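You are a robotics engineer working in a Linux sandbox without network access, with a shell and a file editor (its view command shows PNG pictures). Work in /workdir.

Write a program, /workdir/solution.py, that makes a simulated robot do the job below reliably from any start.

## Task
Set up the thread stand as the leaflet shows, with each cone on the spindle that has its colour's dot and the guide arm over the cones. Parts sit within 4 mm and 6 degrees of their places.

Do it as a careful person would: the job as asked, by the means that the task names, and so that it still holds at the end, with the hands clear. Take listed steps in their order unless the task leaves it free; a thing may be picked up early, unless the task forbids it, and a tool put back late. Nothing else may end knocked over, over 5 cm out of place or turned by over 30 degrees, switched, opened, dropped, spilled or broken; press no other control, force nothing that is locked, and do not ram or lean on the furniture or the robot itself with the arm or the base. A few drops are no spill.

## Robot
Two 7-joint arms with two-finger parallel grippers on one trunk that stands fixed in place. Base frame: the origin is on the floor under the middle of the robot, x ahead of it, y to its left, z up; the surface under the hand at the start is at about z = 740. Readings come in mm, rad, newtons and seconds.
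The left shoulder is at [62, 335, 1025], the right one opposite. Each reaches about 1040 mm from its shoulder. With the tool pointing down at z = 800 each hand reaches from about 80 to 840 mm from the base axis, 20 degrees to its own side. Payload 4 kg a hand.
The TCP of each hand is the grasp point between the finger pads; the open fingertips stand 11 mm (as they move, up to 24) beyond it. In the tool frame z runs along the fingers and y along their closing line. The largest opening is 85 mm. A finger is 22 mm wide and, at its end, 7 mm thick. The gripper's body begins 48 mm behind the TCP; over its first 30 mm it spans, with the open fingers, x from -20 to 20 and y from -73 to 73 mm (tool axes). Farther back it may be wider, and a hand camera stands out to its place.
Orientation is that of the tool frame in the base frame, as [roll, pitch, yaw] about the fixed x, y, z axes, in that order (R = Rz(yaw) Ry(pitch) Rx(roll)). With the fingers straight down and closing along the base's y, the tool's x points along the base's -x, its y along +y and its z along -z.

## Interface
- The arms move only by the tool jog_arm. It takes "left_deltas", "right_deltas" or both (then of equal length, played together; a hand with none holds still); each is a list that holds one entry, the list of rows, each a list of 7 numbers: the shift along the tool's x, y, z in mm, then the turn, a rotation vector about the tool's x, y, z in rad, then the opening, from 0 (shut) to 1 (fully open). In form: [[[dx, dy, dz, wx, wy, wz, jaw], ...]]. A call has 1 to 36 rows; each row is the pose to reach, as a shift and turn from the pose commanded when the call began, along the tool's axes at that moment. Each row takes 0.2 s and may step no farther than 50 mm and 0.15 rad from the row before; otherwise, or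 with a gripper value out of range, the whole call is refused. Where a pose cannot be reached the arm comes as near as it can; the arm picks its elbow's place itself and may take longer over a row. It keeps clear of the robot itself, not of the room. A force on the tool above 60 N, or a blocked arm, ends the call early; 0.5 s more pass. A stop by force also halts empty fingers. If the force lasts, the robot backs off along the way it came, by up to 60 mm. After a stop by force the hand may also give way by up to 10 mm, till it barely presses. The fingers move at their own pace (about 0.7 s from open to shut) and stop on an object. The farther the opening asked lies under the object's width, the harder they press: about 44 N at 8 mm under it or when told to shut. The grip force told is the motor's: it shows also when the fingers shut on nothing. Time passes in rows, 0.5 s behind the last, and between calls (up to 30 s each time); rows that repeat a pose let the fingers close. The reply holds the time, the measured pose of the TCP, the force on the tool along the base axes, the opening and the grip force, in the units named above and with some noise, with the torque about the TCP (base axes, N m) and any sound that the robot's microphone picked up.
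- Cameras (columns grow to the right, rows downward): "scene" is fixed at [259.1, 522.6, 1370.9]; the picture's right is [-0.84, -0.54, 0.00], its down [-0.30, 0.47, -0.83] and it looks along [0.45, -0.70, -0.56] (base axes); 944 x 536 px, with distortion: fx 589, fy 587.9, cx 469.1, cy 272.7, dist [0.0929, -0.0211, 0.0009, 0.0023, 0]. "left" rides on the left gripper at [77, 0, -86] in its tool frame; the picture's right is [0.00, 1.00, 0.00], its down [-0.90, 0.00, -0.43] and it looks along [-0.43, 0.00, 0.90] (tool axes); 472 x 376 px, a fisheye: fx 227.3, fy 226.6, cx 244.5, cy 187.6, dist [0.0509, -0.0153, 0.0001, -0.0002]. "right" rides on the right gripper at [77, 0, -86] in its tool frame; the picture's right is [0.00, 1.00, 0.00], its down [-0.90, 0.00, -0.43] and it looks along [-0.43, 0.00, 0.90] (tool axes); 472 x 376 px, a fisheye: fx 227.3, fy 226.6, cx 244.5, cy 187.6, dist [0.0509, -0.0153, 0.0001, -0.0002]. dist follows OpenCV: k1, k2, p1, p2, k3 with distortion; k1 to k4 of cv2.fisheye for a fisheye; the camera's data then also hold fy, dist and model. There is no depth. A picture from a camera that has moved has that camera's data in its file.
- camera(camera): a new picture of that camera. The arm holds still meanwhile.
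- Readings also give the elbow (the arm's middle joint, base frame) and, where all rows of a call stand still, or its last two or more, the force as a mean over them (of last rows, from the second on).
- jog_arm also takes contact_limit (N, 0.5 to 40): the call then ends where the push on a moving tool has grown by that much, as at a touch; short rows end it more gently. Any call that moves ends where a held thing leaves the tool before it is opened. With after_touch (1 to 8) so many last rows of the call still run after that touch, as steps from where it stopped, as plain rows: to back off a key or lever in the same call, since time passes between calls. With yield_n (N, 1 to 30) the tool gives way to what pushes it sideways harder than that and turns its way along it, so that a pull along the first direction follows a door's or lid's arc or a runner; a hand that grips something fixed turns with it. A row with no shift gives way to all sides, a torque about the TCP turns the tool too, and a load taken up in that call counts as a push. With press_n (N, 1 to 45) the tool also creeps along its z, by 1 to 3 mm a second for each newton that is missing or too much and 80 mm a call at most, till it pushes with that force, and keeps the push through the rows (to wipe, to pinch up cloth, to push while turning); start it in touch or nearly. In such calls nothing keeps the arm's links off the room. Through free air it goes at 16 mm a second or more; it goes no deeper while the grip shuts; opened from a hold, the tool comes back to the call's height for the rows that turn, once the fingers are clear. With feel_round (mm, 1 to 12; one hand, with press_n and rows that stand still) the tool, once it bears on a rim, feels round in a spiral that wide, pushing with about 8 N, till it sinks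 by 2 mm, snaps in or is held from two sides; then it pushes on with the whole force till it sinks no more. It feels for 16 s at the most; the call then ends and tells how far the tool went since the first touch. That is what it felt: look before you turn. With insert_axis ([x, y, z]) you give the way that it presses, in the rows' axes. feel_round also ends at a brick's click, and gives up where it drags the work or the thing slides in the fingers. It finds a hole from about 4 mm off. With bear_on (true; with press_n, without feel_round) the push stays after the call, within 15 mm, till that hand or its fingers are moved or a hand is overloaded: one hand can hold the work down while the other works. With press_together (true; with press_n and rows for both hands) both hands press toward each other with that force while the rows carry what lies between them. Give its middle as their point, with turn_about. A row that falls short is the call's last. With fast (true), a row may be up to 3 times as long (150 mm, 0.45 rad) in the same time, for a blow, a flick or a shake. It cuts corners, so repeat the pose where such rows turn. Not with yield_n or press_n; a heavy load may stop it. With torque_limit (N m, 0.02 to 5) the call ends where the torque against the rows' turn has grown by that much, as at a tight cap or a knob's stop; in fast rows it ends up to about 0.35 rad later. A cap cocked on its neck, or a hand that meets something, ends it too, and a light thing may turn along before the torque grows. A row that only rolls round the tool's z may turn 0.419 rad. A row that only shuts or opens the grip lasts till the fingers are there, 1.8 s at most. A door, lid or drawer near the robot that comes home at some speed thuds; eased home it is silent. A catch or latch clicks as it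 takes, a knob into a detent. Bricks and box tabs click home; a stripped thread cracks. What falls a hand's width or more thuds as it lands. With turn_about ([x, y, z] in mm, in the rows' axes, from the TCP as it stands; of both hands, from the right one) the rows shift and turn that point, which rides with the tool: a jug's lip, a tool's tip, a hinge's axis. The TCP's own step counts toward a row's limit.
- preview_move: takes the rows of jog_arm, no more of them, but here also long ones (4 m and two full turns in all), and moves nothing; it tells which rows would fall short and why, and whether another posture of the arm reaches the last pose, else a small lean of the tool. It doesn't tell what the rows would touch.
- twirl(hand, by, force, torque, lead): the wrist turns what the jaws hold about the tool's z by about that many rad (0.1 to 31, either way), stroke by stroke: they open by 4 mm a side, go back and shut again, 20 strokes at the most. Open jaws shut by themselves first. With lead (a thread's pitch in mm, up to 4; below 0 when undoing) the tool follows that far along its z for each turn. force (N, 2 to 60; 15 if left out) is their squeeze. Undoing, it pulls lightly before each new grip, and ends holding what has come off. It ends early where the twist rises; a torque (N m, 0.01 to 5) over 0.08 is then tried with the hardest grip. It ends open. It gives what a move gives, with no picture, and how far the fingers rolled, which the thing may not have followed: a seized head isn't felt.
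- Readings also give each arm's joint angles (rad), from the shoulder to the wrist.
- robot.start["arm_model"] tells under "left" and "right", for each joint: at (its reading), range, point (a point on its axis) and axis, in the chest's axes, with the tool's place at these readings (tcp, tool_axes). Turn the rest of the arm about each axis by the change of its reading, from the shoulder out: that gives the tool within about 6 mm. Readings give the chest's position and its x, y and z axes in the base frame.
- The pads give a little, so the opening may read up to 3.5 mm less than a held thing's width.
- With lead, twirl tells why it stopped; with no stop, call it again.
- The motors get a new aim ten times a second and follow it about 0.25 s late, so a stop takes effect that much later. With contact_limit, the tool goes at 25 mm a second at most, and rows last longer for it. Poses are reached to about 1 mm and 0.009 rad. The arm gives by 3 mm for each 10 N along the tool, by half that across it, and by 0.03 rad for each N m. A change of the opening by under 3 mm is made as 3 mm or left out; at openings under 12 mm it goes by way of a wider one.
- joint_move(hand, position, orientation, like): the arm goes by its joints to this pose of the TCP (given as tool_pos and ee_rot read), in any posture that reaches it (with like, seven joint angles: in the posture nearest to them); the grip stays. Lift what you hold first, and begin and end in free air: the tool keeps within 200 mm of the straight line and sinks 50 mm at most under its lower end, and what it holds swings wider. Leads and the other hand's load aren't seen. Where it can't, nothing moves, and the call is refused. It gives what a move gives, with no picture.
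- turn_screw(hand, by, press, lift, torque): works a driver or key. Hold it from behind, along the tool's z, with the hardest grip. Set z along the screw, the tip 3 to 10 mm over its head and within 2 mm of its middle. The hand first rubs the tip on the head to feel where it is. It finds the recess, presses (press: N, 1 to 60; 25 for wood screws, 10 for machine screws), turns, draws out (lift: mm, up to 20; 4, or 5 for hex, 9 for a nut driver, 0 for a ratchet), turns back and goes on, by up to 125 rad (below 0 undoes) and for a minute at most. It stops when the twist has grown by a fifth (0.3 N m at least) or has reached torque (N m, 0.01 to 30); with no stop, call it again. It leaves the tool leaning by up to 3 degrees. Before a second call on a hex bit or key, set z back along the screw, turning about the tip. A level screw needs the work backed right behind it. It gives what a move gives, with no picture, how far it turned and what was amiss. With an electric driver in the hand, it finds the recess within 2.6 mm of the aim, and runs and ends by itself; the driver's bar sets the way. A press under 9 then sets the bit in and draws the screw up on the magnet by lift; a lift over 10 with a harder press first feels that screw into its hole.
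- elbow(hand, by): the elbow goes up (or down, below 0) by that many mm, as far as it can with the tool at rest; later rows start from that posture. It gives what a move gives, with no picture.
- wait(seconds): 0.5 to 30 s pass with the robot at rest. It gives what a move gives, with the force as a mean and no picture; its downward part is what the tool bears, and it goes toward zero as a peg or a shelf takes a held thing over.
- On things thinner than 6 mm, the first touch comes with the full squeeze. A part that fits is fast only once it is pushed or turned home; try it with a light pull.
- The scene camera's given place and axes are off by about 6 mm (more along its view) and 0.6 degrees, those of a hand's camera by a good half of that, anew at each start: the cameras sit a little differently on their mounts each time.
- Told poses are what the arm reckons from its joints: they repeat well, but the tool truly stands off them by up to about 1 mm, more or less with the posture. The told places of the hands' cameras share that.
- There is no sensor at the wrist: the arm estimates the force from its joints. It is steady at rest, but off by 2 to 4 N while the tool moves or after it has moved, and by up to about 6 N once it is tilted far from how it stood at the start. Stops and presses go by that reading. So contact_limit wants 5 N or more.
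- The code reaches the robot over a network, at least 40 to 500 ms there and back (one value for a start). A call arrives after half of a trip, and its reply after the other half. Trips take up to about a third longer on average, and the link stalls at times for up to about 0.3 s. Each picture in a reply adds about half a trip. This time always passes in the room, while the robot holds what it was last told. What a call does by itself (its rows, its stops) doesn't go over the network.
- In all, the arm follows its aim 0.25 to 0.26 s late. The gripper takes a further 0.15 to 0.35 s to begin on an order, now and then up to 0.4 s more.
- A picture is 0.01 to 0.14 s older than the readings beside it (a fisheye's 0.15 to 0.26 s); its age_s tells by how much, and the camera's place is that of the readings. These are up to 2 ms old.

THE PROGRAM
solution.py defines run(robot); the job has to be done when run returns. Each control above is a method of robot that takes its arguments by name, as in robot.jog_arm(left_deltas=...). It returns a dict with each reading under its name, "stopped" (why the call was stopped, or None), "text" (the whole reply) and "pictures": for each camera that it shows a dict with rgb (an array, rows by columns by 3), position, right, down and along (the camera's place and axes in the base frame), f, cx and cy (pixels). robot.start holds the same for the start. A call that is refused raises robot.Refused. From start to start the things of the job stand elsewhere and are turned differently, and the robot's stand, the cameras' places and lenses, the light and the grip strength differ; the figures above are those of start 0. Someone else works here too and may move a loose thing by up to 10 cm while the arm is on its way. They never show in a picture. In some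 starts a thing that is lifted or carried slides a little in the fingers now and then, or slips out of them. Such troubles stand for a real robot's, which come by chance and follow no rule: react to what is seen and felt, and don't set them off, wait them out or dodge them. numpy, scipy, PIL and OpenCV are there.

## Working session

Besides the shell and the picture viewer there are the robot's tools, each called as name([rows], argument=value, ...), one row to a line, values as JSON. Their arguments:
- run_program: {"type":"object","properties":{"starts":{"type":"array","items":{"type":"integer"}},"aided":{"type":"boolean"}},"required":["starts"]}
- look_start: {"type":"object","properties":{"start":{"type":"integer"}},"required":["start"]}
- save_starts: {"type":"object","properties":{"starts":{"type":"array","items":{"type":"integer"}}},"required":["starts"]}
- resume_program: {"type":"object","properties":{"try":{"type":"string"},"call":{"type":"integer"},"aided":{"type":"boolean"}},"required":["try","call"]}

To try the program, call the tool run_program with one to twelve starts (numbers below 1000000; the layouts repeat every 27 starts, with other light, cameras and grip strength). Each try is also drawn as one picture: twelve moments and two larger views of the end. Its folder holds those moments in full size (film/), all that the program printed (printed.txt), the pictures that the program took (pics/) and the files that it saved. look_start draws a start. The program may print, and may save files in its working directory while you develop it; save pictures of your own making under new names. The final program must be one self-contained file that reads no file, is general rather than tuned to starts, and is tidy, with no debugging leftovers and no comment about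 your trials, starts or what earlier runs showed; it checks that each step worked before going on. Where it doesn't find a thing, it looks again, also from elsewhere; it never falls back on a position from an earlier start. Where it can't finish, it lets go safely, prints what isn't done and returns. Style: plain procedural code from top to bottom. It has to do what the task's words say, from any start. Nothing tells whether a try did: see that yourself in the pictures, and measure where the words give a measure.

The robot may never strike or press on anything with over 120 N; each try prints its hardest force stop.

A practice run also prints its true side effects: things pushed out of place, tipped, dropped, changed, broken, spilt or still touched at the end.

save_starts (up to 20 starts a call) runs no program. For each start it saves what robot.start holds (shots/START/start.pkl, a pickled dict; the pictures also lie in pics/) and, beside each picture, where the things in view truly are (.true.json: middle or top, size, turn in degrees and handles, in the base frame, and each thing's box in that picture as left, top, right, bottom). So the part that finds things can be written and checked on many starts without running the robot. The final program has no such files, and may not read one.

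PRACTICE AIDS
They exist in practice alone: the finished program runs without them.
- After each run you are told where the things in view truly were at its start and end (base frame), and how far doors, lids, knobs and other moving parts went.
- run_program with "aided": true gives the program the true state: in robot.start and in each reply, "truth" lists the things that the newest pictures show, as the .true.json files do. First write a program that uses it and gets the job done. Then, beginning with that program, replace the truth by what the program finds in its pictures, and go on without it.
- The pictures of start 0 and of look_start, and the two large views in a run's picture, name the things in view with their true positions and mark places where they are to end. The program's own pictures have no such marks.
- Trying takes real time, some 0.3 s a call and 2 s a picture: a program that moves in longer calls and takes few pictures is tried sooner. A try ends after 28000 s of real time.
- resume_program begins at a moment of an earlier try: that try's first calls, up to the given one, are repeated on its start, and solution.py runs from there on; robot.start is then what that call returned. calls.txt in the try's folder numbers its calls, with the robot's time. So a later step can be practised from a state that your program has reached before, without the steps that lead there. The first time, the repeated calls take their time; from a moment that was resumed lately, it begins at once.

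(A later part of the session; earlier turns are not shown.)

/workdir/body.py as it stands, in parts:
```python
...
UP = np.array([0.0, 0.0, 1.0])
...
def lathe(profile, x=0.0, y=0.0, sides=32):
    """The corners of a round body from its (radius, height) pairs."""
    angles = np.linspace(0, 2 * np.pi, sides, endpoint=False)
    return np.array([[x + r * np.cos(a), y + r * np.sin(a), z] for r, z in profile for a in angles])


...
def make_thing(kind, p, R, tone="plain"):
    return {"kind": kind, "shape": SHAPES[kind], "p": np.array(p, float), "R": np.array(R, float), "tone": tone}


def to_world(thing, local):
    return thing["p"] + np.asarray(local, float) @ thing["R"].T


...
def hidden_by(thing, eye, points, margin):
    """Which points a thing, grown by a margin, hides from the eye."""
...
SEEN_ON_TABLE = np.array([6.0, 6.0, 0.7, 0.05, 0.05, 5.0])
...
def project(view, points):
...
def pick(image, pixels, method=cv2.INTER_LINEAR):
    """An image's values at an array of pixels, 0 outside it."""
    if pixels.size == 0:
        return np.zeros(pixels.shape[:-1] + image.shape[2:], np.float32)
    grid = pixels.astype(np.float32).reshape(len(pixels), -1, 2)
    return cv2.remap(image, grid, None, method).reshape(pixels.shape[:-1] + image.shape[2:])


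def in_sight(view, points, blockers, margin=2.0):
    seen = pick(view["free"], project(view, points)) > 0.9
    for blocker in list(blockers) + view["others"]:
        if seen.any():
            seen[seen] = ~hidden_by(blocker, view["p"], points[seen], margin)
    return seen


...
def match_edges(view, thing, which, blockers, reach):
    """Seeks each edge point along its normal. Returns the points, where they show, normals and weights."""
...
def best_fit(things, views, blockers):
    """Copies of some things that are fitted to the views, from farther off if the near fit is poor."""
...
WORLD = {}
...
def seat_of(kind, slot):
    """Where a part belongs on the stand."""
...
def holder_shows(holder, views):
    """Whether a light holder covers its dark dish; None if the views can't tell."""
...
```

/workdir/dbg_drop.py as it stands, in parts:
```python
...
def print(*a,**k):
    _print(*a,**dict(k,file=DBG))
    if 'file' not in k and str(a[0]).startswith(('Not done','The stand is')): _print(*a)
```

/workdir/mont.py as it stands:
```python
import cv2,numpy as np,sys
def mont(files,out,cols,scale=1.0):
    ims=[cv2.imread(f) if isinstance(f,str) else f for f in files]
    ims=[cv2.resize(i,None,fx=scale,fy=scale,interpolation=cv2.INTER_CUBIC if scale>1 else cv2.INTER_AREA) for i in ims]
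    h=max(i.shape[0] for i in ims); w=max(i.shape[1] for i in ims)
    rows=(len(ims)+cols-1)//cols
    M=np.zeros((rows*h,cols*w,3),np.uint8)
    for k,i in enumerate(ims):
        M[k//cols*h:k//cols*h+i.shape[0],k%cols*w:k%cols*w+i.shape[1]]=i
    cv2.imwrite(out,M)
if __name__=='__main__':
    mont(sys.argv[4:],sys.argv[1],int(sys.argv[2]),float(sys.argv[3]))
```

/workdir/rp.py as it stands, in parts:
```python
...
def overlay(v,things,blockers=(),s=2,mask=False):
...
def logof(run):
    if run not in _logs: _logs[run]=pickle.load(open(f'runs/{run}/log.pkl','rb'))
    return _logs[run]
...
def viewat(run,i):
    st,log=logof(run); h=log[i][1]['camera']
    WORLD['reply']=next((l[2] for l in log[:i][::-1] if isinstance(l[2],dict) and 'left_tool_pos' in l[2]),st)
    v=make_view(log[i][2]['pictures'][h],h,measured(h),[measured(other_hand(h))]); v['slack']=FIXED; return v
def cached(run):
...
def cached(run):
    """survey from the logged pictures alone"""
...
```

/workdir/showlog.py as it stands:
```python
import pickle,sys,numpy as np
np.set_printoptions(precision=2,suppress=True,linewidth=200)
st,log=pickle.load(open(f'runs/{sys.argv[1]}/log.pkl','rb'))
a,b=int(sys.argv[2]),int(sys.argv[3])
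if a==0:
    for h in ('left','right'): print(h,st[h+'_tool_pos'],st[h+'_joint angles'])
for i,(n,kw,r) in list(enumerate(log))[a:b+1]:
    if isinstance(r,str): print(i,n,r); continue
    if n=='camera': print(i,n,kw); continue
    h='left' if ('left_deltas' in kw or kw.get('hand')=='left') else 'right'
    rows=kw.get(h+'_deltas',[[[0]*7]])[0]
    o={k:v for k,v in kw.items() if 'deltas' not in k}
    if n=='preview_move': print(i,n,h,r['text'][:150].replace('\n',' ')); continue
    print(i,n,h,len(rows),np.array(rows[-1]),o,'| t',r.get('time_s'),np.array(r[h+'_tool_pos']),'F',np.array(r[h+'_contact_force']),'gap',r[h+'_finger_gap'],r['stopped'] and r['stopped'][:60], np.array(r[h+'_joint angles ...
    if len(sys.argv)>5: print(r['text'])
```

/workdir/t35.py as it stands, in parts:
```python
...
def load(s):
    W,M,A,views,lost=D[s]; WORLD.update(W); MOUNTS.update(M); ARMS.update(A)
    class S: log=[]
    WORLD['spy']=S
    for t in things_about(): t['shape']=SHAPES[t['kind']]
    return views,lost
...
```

```bash
cd /workdir; for s in 67 68 72 73; do echo "== $s"; grep -h "DROP\|Setback\|fallen\|drag\|shifted\|missed\|not on its\|doubt\|felt\|touched\|^holder\|^cone\|askew" runs/015_start$s/detail.txt | grep -v "Setback: drop" | sed 's/array//g; s/  */ /g' | cut -c1-130 | awk '!(seen[substr($0,1,28)]++>1)' | head -36; done
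```

```text
== 67
DROP dish 78 8 [628.14 -29.44 878.72]
DROP dish 150 4 [ 480.86 -169.41 880.51]
DROP dish 176 4 [ 464.68 -150.35 878.23]
 doubt dish 208
holder [562.57 60.63 740.27] right 0.2 30 29 0 [0.0, 0.0, 20.0] True 221
holder [614.82 138.13 740.34] left 0.3 -30 -28 0 [0.0, 0.0, 20.0] True 242
holder [ 714.8 -105.89 740.14] right 0.4 30 27 10 [0.0, 0.0, 20.0] True 262
cone [ 612.08 -354.13 740.4 ] right 0.1 15 18 10 [0.0, 0.0, 68.0] True 284
cone [ 448.06 -324. 740.22] right 0.2 30 31 0 [0.0, 0.0, 68.0] True 302
cone [ 406.56 -234.5 740.52] right 0.2 30 28 0 [0.0, 0.0, 68.0] True 323
 touched at 8.1 340
 touched at 8.2 345
 touched at 8.4 353
Setback: the cone does not go on
A holder is not on its seat.
 askew holder [(([ 583., -211., 791.]), 1, 0.68), (([ 547., -234., 777.]), 3, 0.38), (([ 568., -163., 780.]), 114, 0.38), (([ 538.
 fallen holder [ 583.37 -210.77 791.02] 1.8887135630441088 0.7695473251028807 1.458496491395536
holder [ 582.84 -211.21 771.99] right 0.1 45 47 0 [0.0, 0.0, 20.0] True 434
 touched at 7.2 449
 doubt holder 460
A holder is not on its seat.
 askew holder [(([567., 354., 763.]), 104, 0.4), (([ 555., -143., 765.]), 29, 0.28), (([ 568., -165., 777.]), 120, 0.34), (([ 635.
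Setback: no holder is to be seen
 askew holder [(([ 584., -210., 791.]), 1, 0.85), (([650., 353., 760.]), 109, 0.41), (([ 565., -103., 761.]), 94, 0.0), (([560., -
 fallen holder [ 583.37 -210.36 791.1 ] 1.3867393819838307 0.7571884984025559 1.3461251730971853
holder [ 582.88 -210.23 771.95] right 0.1 45 45 0 [0.0, 0.0, 20.0] True 588
Setback: stopped in row 5 (right hand): the held thing left the tool; the commanded pose is now the measured one
 askew holder [(([ 584., -211., 791.]), 1, 0.78), (([651., 353., 756.]), 104, 0.42), (([571., -10., 765.]), 48, 0.1), (([ 566., -1
 fallen holder [ 583.89 -210.7 790.12] 1.805914640901622 0.7479338842975206 1.2774928769878855
holder [ 583.62 -211.3 770.91] right 0.2 -45 -43 0 [0.0, 0.0, 20.0] True 667
Setback: stopped in row 5 (right hand): the held thing left the tool; the commanded pose is now the measured one
 askew holder [(([ 586., -204., 783.]), 99, 0.41), (([653., 352., 754.]), 98, 0.39), (([ 547., -233., 776.]), 2, 0.39), (([ 563., 
Setback: no holder is to be seen
 fallen holder [ 584.09 -210.15 791.38] 1.9088098709107957 0.6818181818181818 1.411648155636982
holder [ 583.51 -209.76 772.3 ] right 0.2 75 74 0 [0.0, 0.0, 20.0] True 800
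 touched at 7.3 815
== 68
DROP dish 78 6 [521.91 43.72 879.61]
DROP dish 121 5 [580.43 130.56 879.68]
DROP dish 173 6 [503.42 -3.52 879.79]
 askew dish [(([451., 53., 753.]), 13, 0.63), (([653., 451., 758.]), 34, 0.29), (([651., 45., 798.]), 105, 0.35), (([622., 36., 78
 fallen dish [451.5 52.7 753.53] 13.970621956970545 0.6248736097067745 -0.9930732203256607
 doubt dish 252
holder [692.3 271.01 740.25] left 0.3 -45 -41 0 [0.0, 0.0, 20.0] True 263
DROP holder 275 8 [615.12 71.05 900.77]
holder [691.54 207.8 740.19] left 0.3 0 -9 0 [0.0, 0.0, 20.0] True 293
holder [645.46 156.25 740.04] left 0.4 -90 -88 0 [0.0, 0.0, 20.0] True 312
DROP holder 324 6 [586.27 85.52 890.88]
holder [429.16 309.53 740.45] left 0.4 -15 -14 0 [0.0, 0.0, 20.0] True 342
holder [617.06 148.28 756.61] left 11.5 33 30 0 [0.0, 0.0, 33.0] False 362
holder [ 379.43 -172.96 756.5 ] left 5.1 -150 -165 55 [0.0, 0.0, 24.0] True 378
cone [412.06 -25.87 740.83] right 0.1 30 35 0 [0.0, 0.0, 68.0] True 407
 touched at 8.6 422
 touched at 8.3 429
 touched at 8.5 434
Setback: the cone does not go on
cone [410.6 -27.02 740.05] right 0.2 60 62 0 [0.0, 0.0, 68.0] True 462
 touched at 9.2 480
 touched at 8.1 488
 touched at 8.6 496
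Setback: the cone does not go on
cone [410.53 -28.05 740.08] right 0.2 0 -2 0 [0.0, 0.0, 68.0] True 534
 touched at 8.2 549
 touched at 8.5 554
 touched at 8.4 561
cone [408.46 -27.7 740.08] right 0.3 75 85 0 [0.0, 0.0, 68.0] True 594
 touched at 7.8 612
 touched at 8.1 618
 touched at 8.3 625
cone [407.73 -26.96 740.05] left 0.3 -30 -38 10 [0.0, 0.0, 68.0] True 667
 touched at 8.5 685
 touched at 7.7 691
 touched at 8.3 699
== 72
DROP dish 78 5 [579.78 1.09 880.12]
Setback: something has been moved
DROP dish 148 7 [558.38 -28.32 869.11]
 askew dish [(([534., 3., 764.]), 1, 0.81), (([562., 16., 770.]), 24, 0.22), (([651., 354., 754.]), 19, 0.24), (([528., -45., 819.
 fallen dish [534.51 3.21 763.95] 0.9580139172245007 0.8235294117647058 -0.41672149892773547
DROP dish 236 3 [579.64 54.62 879.41]
 touched at 8.4 269
 touched at 10.2 276
 touched at 10.2 286
Setback: the dish does not go on
holder [523.85 139.42 740.3 ] right 0.2 30 34 0 [0.0, 0.0, 20.0] True 349
DROP holder 361 5 [540.14 31.63 900.66]
holder [681.43 245.78 740.29] left 0.4 -30 -33 0 [0.0, 0.0, 20.0] True 374
holder [396.74 199.05 740.33] left 0.6 -30 -33 0 [0.0, 0.0, 20.0] True 392
holder [614.21 97.45 756.61] right 10.1 68 120 15 [0.0, 0.0, 14.0] False 415
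holder [384.18 98.13 756.5 ] right 5.2 119 105 55 [0.0, 0.0, 24.0] True 431
 doubt holder 450
A holder is not on its seat.
 askew holder [(([653., 350., 755.]), 103, 0.48), (([568., 349., 755.]), 92, 0.38), (([ 560., -200., 785.]), 10, 0.51), (([ 804., 
Setback: no holder is to be seen
 askew holder [(([ 562., -195., 785.]), 4, 0.57), (([656., 351., 771.]), 98, 0.4), (([567., 349., 754.]), 92, 0.39), (([ 608., -20
Setback: no holder is to be seen
 askew holder [(([570., 352., 764.]), 109, 0.39), (([653., 350., 755.]), 104, 0.49), (([ 561., -202., 788.]), 15, 0.5), (([ 608., 
 askew holder [(([654., 350., 758.]), 103, 0.45), (([569., 352., 766.]), 106, 0.41), (([ 562., -197., 784.]), 2, 0.58), (([ 609., 
 askew holder [(([ 561., -200., 784.]), 11, 0.55), (([653., 350., 756.]), 104, 0.48), (([571., 352., 764.]), 108, 0.37), (([ 561.,
 askew holder [(([ 553., -200., 788.]), 103, 0.48), (([571., 352., 765.]), 108, 0.4), (([520., 2., 788.]), 10, 0.28), (([526., -45
 askew holder [(([ 560., -198., 785.]), 3, 0.53), (([653., 350., 754.]), 104, 0.45), (([568., 349., 755.]), 94, 0.41), (([ 568., -
 askew holder [(([ 555., -200., 783.]), 97, 0.51), (([571., 352., 765.]), 109, 0.42), (([ 608., -202., 778.]), 126, 0.2), (([656.,
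 askew holder [(([571., 352., 765.]), 107, 0.4), (([ 562., -198., 785.]), 4, 0.59), (([655., 353., 759.]), 128, 0.37), (([ 537., -
== 73
DROP dish 116 3 [764.67 122.79 879.9 ]
holder [617.52 122.66 740.43] right 0.7 30 30 10 [0.0, 0.0, 20.0] True 147
DROP holder 159 6 [684.57 -10.21 901.47]
 askew holder [(([841., -3., 757.]), 98, 0.87), (([617., 679., 756.]), 112, 0.6), (([797., 675., 761.]), 147, 0.5), (([ 772., -182
 fallen holder [840.81 -2.93 756.4 ] 95.12906263226589 0.8779443254817987 -1.3051341901791602
holder [695.31 31.26 740.34] right 1.0 60 -3 10 [0.0, 0.0, 20.0] True 221
holder [786.92 83.12 740.27] right 2.1 30 -21 26 [0.0, 0.0, 20.0] True 242
 drag holder [ 3.06 54.91 0. ] left 2.5 259
Setback: the holder is not where it was
 drag holder [ 4.34 54.83 0. ] left 2.5 275
Setback: the holder is not where it was
 drag holder [ 4.12 54.85 0. ] left 2.5 288
 drag holder [ 4.03 54.85 0. ] left 2.5 301
 drag holder [ 4.19 54.84 0. ] left 2.5 314
 drag holder [ 4.1 54.85 0. ] left 2.5 327
 drag holder [ 4.09 54.85 0. ] left 2.5 340
 drag holder [ 4.28 54.83 0. ] left 2.5 353
 drag holder [ 4.09 54.85 0. ] left 2.5 366
```

```bash
cd /workdir; cat > tilts.py <<'E'
import pickle,sys,numpy as np
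for run in sys.argv[1:]:
    st,log=pickle.load(open(f'runs/{run}/log.pkl','rb')); seen=set(); out=[]
    for i,l in enumerate(log):
        if isinstance(l[2],dict):
            for t in l[2].get('truth',[]):
                if t['name'] in ('cone dish','cone holder','overlock cone','guide arm') and t['tilt']>8:
                    k=(t['name'],t['tilt']//20,*(np.array(t['centre'])//40))
                    if k not in seen: seen.add(k); out.append((i,t['name'][-6:],*map(int,t['centre']),t['tilt']))
    print(run,out[:8])
E
python3 tilts.py 015_start{64,65,66,67,68,69,70,71,72,73}; python3 showlog.py 015_start73 288 300 | cut -c1-250; sed -n '/drag holder.*288/,/drag holder.*301/p' runs/015_start73/detail.txt | cut -c1-150
```

```text
015_start64 [(159, 'holder', 429, 166, 755, 95), (200, 'holder', 426, 166, 767, 96), (203, 'holder', 642, 155, 777, 96), (204, 'holder', 642, 155, 755, 95), (349, 'k cone', 585, -296, 799, 24), (350, 'k cone', 531, -310, 762, 95), (372, 'k cone', 408, 153, 786, 95)]
015_start65 [(208, 'holder', 548, 306, 755, 95), (267, 'holder', 548, 306, 767, 95), (378, 'k cone', 564, -157, 762, 95)]
015_start66 [(159, 'holder', 570, -88, 755, 95), (208, 'holder', 370, 191, 765, 150), (209, 'holder', 390, 176, 755, 95), (230, 'holder', 389, 176, 768, 96), (233, 'holder', 486, 10, 778, 96), (234, 'holder', 486, 9, 755, 95), (264, 'holder', 570, -88, 767, 95), (267, 'holder', 488, -1, 778, 95)]
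015_start67 [(148, 'e dish', 440, -145, 745, 180), (170, 'e dish', 439, -144, 745, 180), (201, 'e dish', 584, -213, 841, 179), (204, 'e dish', 583, -211, 766, 179), (205, 'e dish', 583, -211, 763, 180)]
015_start68 [(76, 'e dish', 397, 109, 745, 180), (171, 'e dish', 452, 52, 752, 166), (242, 'e dish', 452, 52, 764, 166), (245, 'e dish', 584, -83, 841, 179), (248, 'e dish', 585, -84, 766, 179), (249, 'e dish', 586, -84, 763, 180), (322, 'holder', 635, 160, 755, 95), (323, 'holder', 635, 159, 755, 95)]
015_start69 [(281, 'k cone', 691, -250, 797, 35), (282, 'k cone', 701, -214, 772, 82), (356, 'k cone', 584, -134, 940, 46), (357, 'k cone', 667, -8, 947, 11), (434, 'de arm', 784, -142, 762, 13)]
015_start70 [(259, 'holder', 480, 58, 755, 95), (279, 'holder', 480, 57, 768, 96)]
015_start71 [(561, 'de arm', 669, -114, 769, 9)]
015_start72 [(268, 'e dish', 562, -26, 772, 12), (269, 'e dish', 560, -25, 839, 13), (276, 'e dish', 561, -26, 845, 12), (288, 'e dish', 581, 71, 778, 25), (289, 'e dish', 581, 71, 757, 24), (359, 'holder', 607, 78, 755, 95), (422, 'holder', 606, 78, 767, 96), (425, 'holder', 394, 80, 778, 96)]
015_start73 [(157, 'holder', 842, -4, 755, 95)]
288 preview_move left every row is in reach
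289 jog_arm left 17 [ 12.76 -70.43 139.7    0.4    0.08  -0.63   0.  ] {} | t 589.9 [837.8  -1.  825.4] F [ 0.9 -1.2 -0.6] gap 0.0 None 
290 camera {'camera': 'left'}
291 jog_arm left 11 [ 68.83   0.   -98.3    0.     0.     0.     0.  ] {} | t 593.0 [836.8  -1.1 945.4] F [ 1.1 -0.1 -1.8] gap 0.0 None 
292 preview_move left every row is in reach
293 jog_arm left 21 [-80.88  36.91 -50.05   0.72  -0.07  -1.14   1.  ] {} | t 598.0 [740.3  30.3 940.3] F [ 1.7  2.2 -0.5] gap 84.9 None 
294 camera {'camera': 'left'}
295 preview_move left every row is in reach
296 jog_arm left 15 [45.16 48.23 26.08 -0.52  0.    0.91  1.  ] {} | t 602.2 [811.3  24.1 940. ] F [ 0.6  0.9 -0.9] gap 84.9 None 
297 camera {'camera': 'left'}
298 preview_move left every row is in reach
299 jog_arm left 15 [-58.76 -21.05 -33.92  -0.52   0.     0.91   1.  ] {} | t 606.2 [756.2  69.8 940.1] F [ 0.5  1.4 -1. ] gap 84.9 None 
300 camera {'camera': 'left'}
   drag holder [ 4.12 54.85  0.  ] left 2.5 288
   locate holder [0. 0. 0.] 0.0 0 290
Setback: the holder is not where it was
   at 291 placed 5
   found [('holder', 834.0, 16.0, 757.0, -0.1, 0.73)] [] 301
   drag holder [ 4.03 54.85  0.  ] left 2.5 301
```

```bash
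cd /workdir; cat > t38.py <<'E'
exec(open('rp.py').read())
import re
# inner rim evidence in the close views of dishes
def evid(t,v):
    local,targets,normals,w=match_edges(v,t,'marks',[],2.0)
    rim=local[:,2]>5
    err=np.abs(((targets-project(v,to_world(t,local)))*normals).sum(1))
    return (w[rim]*(err[rim]<1.5)).mean(), w[rim].mean(), rim.sum()
ims=[]
for run in sys.argv[1:]:
    cached(run); st,log=logof(run); lines=open(f'runs/{run}/detail.txt').read().split('\n'); out=[]
    for k,l in enumerate(lines):
        m=re.match(r'dish \[(.*?)\]',l)
        if m:
            p=np.array(m.group(1).split(),float); t=make_thing('dish',p,np.eye(3))
            for l2 in lines[k+1:k+3]:
                if l2.startswith('   locate dish'):
                    i=int(l2.split()[-1]); v=viewat(run,i)
                    [s]=best_fit([dict(t,slack=SEEN_ON_TABLE*[1,1,3,60,60,1])],[v],[]); t=dict(t,p=s['p'])
                    e=evid(s,v); out.append(f"{i}:{s['fit']:.2f}/{e[0]:.2f}")
    print(run,' '.join(out),flush=True)
E
(python3 t38.py 015_start{64,65,66,67,68} 014_start5{0,1,2,3} > v/o1.txt 2>&1 &) ; python3 t38.py 015_start{69,70,71,72,73} 014_start5{4,5,6,8} > v/o2.txt 2>&1; sleep 15; cat v/o1.txt v/o2.txt
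```

```text
015_start64 68:0.90/1.00 70:0.92/1.00 89:0.93/1.00 91:0.90/1.00 112:0.93/1.00 114:0.92/0.98
015_start65 67:0.90/1.00 69:0.92/0.99 91:0.88/0.91 93:0.90/1.00 111:0.93/1.00 113:0.90/1.00 136:0.95/0.98 138:0.86/0.88 157:0.89/1.00 159:0.91/1.00 180:0.91/1.00 182:0.94/1.00
015_start66 67:0.94/0.99 69:0.95/0.95 87:0.94/1.00 89:0.93/0.96 110:0.90/0.99 112:0.94/0.99 133:0.97/1.00 135:0.96/1.00
015_start67 68:0.94/0.99 70:0.89/0.96 99:0.89/1.00 101:0.93/1.00 119:0.97/0.99 121:0.90/0.97 140:0.90/1.00 142:0.94/0.97 166:0.71/0.00 168:0.68/0.00 193:0.64/0.00 195:0.64/0.00
015_start68 68:0.89/0.96 70:0.91/0.90 94:0.90/1.00 96:0.94/0.97 111:0.95/1.00 113:0.92/0.99 142:0.92/0.93 144:0.90/1.00 163:0.64/0.00 165:0.61/0.01 237:0.68/0.01 239:0.62/0.02
014_start50 69:0.92/1.00 71:0.91/0.97 93:0.91/0.94 95:0.83/1.00 157:0.81/0.91 159:0.82/0.81 175:0.97/1.00 177:0.89/1.00 241:0.90/0.94 243:0.83/0.96
014_start51 68:0.95/0.99 70:0.88/0.94 96:0.93/1.00 98:0.91/0.96 161:0.97/1.00 163:0.94/1.00 184:0.94/1.00 186:0.94/1.00 252:0.93/1.00 254:0.92/1.00
014_start52 67:0.92/1.00 69:0.91/1.00 85:0.94/1.00 87:0.92/0.96 109:0.93/1.00 111:0.86/0.96 132:0.69/0.01 134:0.65/0.00 157:0.96/1.00 159:0.97/0.94
014_start53 81:0.87/0.99 83:0.91/0.99 112:0.92/0.99 114:0.88/0.99 136:0.96/0.96 138:0.87/1.00 156:0.88/0.93 158:0.85/0.89 231:0.89/0.94 233:0.83/0.97
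015_start69 67:0.96/1.00 69:0.92/0.98 88:0.91/0.99 90:0.93/0.98 121:0.94/1.00 123:0.91/0.98
015_start70 67:0.96/0.97 69:0.86/0.96 94:0.88/0.99 96:0.85/0.90 115:0.92/1.00 117:0.95/1.00 191:0.94/0.95 193:0.84/0.98
015_start71 67:0.97/1.00 69:0.90/0.97 90:0.95/0.99 92:0.95/0.93 110:0.94/1.00 112:0.94/0.95 133:0.95/1.00 135:0.97/1.00 156:0.97/1.00 158:0.89/1.00
015_start72 68:0.89/1.00 70:0.92/1.00 115:0.92/1.00 117:0.94/0.98 138:0.96/0.93 140:0.88/0.98 226:0.94/1.00 228:0.87/0.92 253:0.94/1.00 255:0.90/0.93 313:0.97/1.00 315:0.96/1.00 331:0.93/1.00 333:0.94/1.00
015_start73 67:0.93/1.00 69:0.98/1.00 85:0.87/0.98 87:0.87/1.00 106:0.97/1.00 108:0.97/0.98 129:0.96/1.00 131:0.96/0.99
014_start54 69:0.94/0.97 71:0.90/1.00 141:0.94/1.00 143:0.96/0.99 240:0.95/1.00 242:0.90/1.00 337:0.95/1.00 339:0.97/1.00 434:0.94/1.00 436:0.93/1.00 529:0.94/1.00 531:0.96/0.99
014_start55 67:0.91/0.97 69:0.96/0.97 88:0.91/0.97 90:0.89/0.97 164:0.92/1.00 166:0.92/1.00
014_start56 69:0.90/1.00 71:0.88/0.98 87:0.97/1.00 89:0.95/0.98 110:0.93/0.99 112:0.95/0.99 128:0.95/0.99 130:0.91/0.95 151:0.95/0.97 153:0.86/1.00 180:0.96/1.00 182:0.94/0.96
014_start58 67:0.94/0.98 69:0.88/0.97 92:0.94/1.00 94:0.93/0.96 113:0.91/1.00 115:0.90/0.97 178:0.95/0.95 180:0.96/0.95
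```

```bash
cd /workdir; grep -n "doubt holder" -B8 -A8 runs/015_start72/detail.txt | cut -c1-140; cat > t39.py <<'E'
exec(open('rp.py').read())
run='015_start72'; cached(run); st,log=logof(run)
WORLD['loose']=[]; WORLD['placed']=[seat_of(k,s) for k in ('dish','holder') for s in range(3)]
idx=[i for i in range(445,475) if log[i][0]=='camera'][:6]
h=min(WORLD['placed'][3:],key=lambda t:abs(t['p'][1]+196)); ims=[]
for i in idx:
    v=viewat(run,i); print(i,[holder_shows(x,[v]) for x in WORLD['placed'][3:]],h['slot'])
    x,y=project(v,h['p']+15*UP).round().astype(int); s=3;hh=55
    im=np.pad(overlay(v,[h],[],s=s),((hh*s,hh*s),(hh*s,hh*s),(0,0))); ims.append(im[max(y,0)*s:(y+2*hh)*s,max(x,0)*s:(x+2*hh)*s])
mont(ims,'v/a.png',3,1.0)
E
python3 t39.py
```

```text
159-   hold [-2.48  0.16  2.87] [-0.12 -1.67  0.11] 0.95 58 32.0 442
160-   stand [ 0.86  0.51 -0.16] -0.15 0.79 231
161-   lined 3.16 [-0.3  -0.07 -0.36] [-0.04  0.02  0.08]
162-   hold [0.2  0.02 0.  ] [-0.16 -0.34  0.12] 0.93 60 32.0 444
163-   stand [-0.12  0.25 -0.39] 0.0 0.75 232
164-   lined 0.38 [-0.19 -0.09  0.23] [-0.34 -0.03 -0.02]
165-   lowered 0.67 [0.1, -0.6, 1.4]
166-   stand [ 0.18 -0.24  0.16] 0.07 0.72 221
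167:   doubt holder 450
168-   stand [-1.15 -0.08 -0.14] 0.14 0.93 674
169-   stand [-0.1  -0.31 -0.1 ] -0.04 0.95 733
170-A holder is not on its seat.
171-   stand [0.26 0.17 0.29] -0.02 0.91 3833
172-   askew holder [(array([653., 350., 755.]), 103, 0.48), (array([568., 349., 755.]), 92, 0.38), (array([ 560., -200.,  785.]), 10, 0.51)
173-   found [('mast', 461.0, -98.0, 746.0, -0.0, 0.81)] [('holder', 'plain', 1)] 513
174-Setback: no holder is to be seen
175-   at 513 placed 5
449 [None, None, False] 2
453 [True, True, True] 2
456 [True, True, False] 2
459 [True, True, True] 2
462 [True, True, False] 2
465 [True, True, True] 2
```

View /workdir/v/a.png

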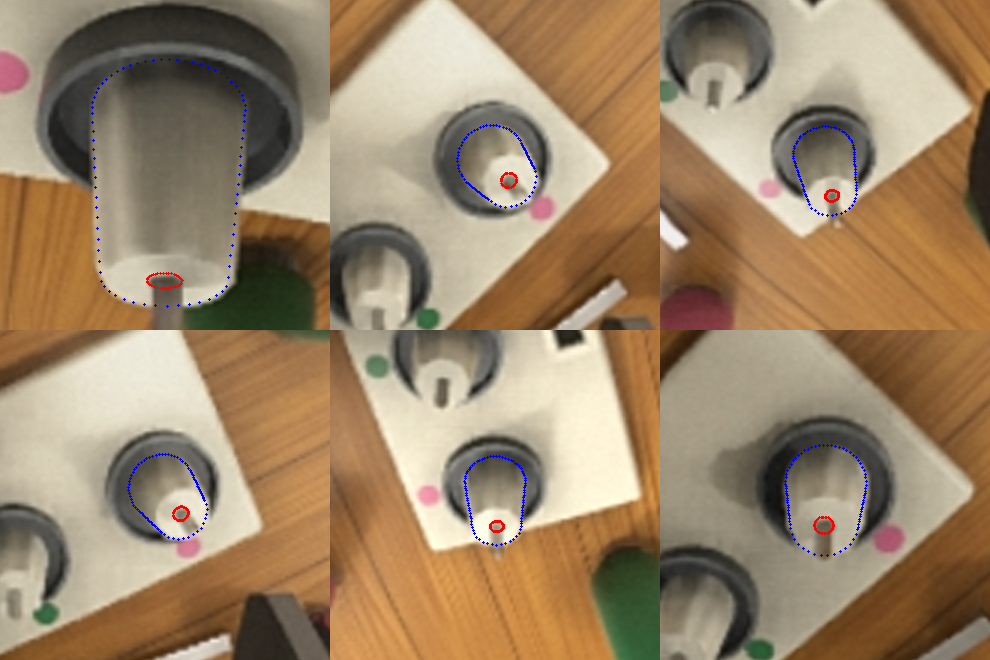

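```bash
cd /workdir; cat > t40.py <<'E'
exec(open('rp.py').read())
rows=[]
for run in sys.argv[2:]:
    cached(run); st,log=logof(run); WORLD['loose']=[]
    for i,l in enumerate(log):
        if l[0]!='camera' or i<70: continue
        tr=l[2].get('truth',[]); at=lambda n,s,z,dz:[t for t in tr if t['name']==n and np.hypot(*(seat_of('dish',s)['p'][:2]-t['centre'][:2]))<(4 if dz<5 else 60) and abs(t['centre'][2]-z)<dz]
        ds=[s for s in range(3) if any(t['tilt']<5 for t in at('cone dish',s,763,2))]
        if not ds or any(t['name']=='overlock cone' and t['centre'][2]>805 for t in tr) or any(t['name'] in('cone holder','cone dish') and t['centre'][2]>800 for t in tr): continue
        if hash((run,i))%3 and i>2 and 'contact_limit' not in log[i-3][1]: continue
        v=viewat(run,i); hs=[s for s in ds if at('cone holder',s,783,2)]
        WORLD['placed']=[seat_of('dish',s) for s in ds]+[seat_of('holder',s) for s in hs]
        for s in ds:
            h=seat_of('holder',s); spots=to_world(h, lathe([(10, 0), (16, 0), (22, 1), (27.5, 7)], sides=24))
            seen=spots[in_sight(v,spots,[p for p in WORLD['placed'] if p['slot']!=s])]
            c=hidden_by(h,v['p'],seen,-2.0); b=~hidden_by(h,v['p'],seen,2.0)
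            if min(c.sum(),b.sum())<=8: continue
            px=project(v,seen); L=np.log(pick(v['maps']['light'],px)+.02); W=pick(v['maps']['red']-v['maps']['blue'],px)
            rows.append((s in hs,np.median(L[c])-np.median(L[b]),np.median(W[c])-np.median(W[b]),np.linalg.norm(v['p']-h['p']),int(run[-2:]),i))
np.save(sys.argv[1],np.array(rows))
E
(python3 t40.py v/h1.npy 015_start{64,65,66,67,68} 014_start5{0,1,2,3} > v/o1.txt 2>&1 &) ; python3 t40.py v/h2.npy 015_start{69,70,71,72,73} 014_start{54,55,56,58,60,62} > v/o2.txt 2>&1; sleep 10; cat v/o1.txt v/o2.txt; python3 - <<'E'
import numpy as np
np.set_printoptions(precision=2,suppress=True,linewidth=150)
r=np.vstack([np.load('/workdir/v/h1.npy'),np.load('/workdir/v/h2.npy')]); r=r[r[:,3]<420]
for y in (0,1):
    a=r[r[:,0]==y]; print(y,len(a))
    for n,f in (('L',a[:,1]),('W',a[:,2]),('L+2W',a[:,1]+2*a[:,2]),('L+4W',a[:,1]+4*a[:,2])): print('  ',n,np.percentile(f,[0,1,5,50,95,99,100]))
a=r[r[:,0]==0]; print(a[np.argsort(-(a[:,1]+4*a[:,2]))[:5]]); a=r[r[:,0]==1]; print(a[np.argsort(a[:,1]+4*a[:,2])[:5]])
E
```

```text
0 556
   L [-0.33 -0.17 -0.11  0.    0.13  0.33  0.49]
   W [-0.09 -0.07 -0.05 -0.02 -0.    0.01  0.06]
   L+2W [-0.33 -0.18 -0.13 -0.03  0.09  0.23  0.51]
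   L+4W [-0.33 -0.25 -0.19 -0.06  0.06  0.13  0.52]
1 387
   L [-0.55 -0.11  0.11  0.63  0.91  1.02  1.07]
   W [0.01 0.04 0.07 0.13 0.18 0.19 0.22]
   L+2W [-0.36  0.08  0.39  0.88  1.16  1.24  1.31]
   L+4W [-0.18  0.16  0.66  1.13  1.42  1.52  1.6 ]
[[  0.     0.49   0.01 271.33  56.   447.  ]
 [  0.    -0.01   0.06 387.17  72.   357.  ]
 [  0.     0.24  -0.   191.43  67.   229.  ]
 [  0.     0.26  -0.01 185.12  67.   225.  ]
 [  0.     0.38  -0.05 307.    72.   357.  ]]
[[  1.    -0.55   0.09 279.43  62.   377.  ]
 [  1.    -0.38   0.07 369.2   60.   278.  ]
 [  1.     0.05   0.02 373.39  56.   294.  ]
 [  1.    -0.29   0.11 166.94  62.   458.  ]
 [  1.     0.01   0.04 399.49  71.   264.  ]]
```

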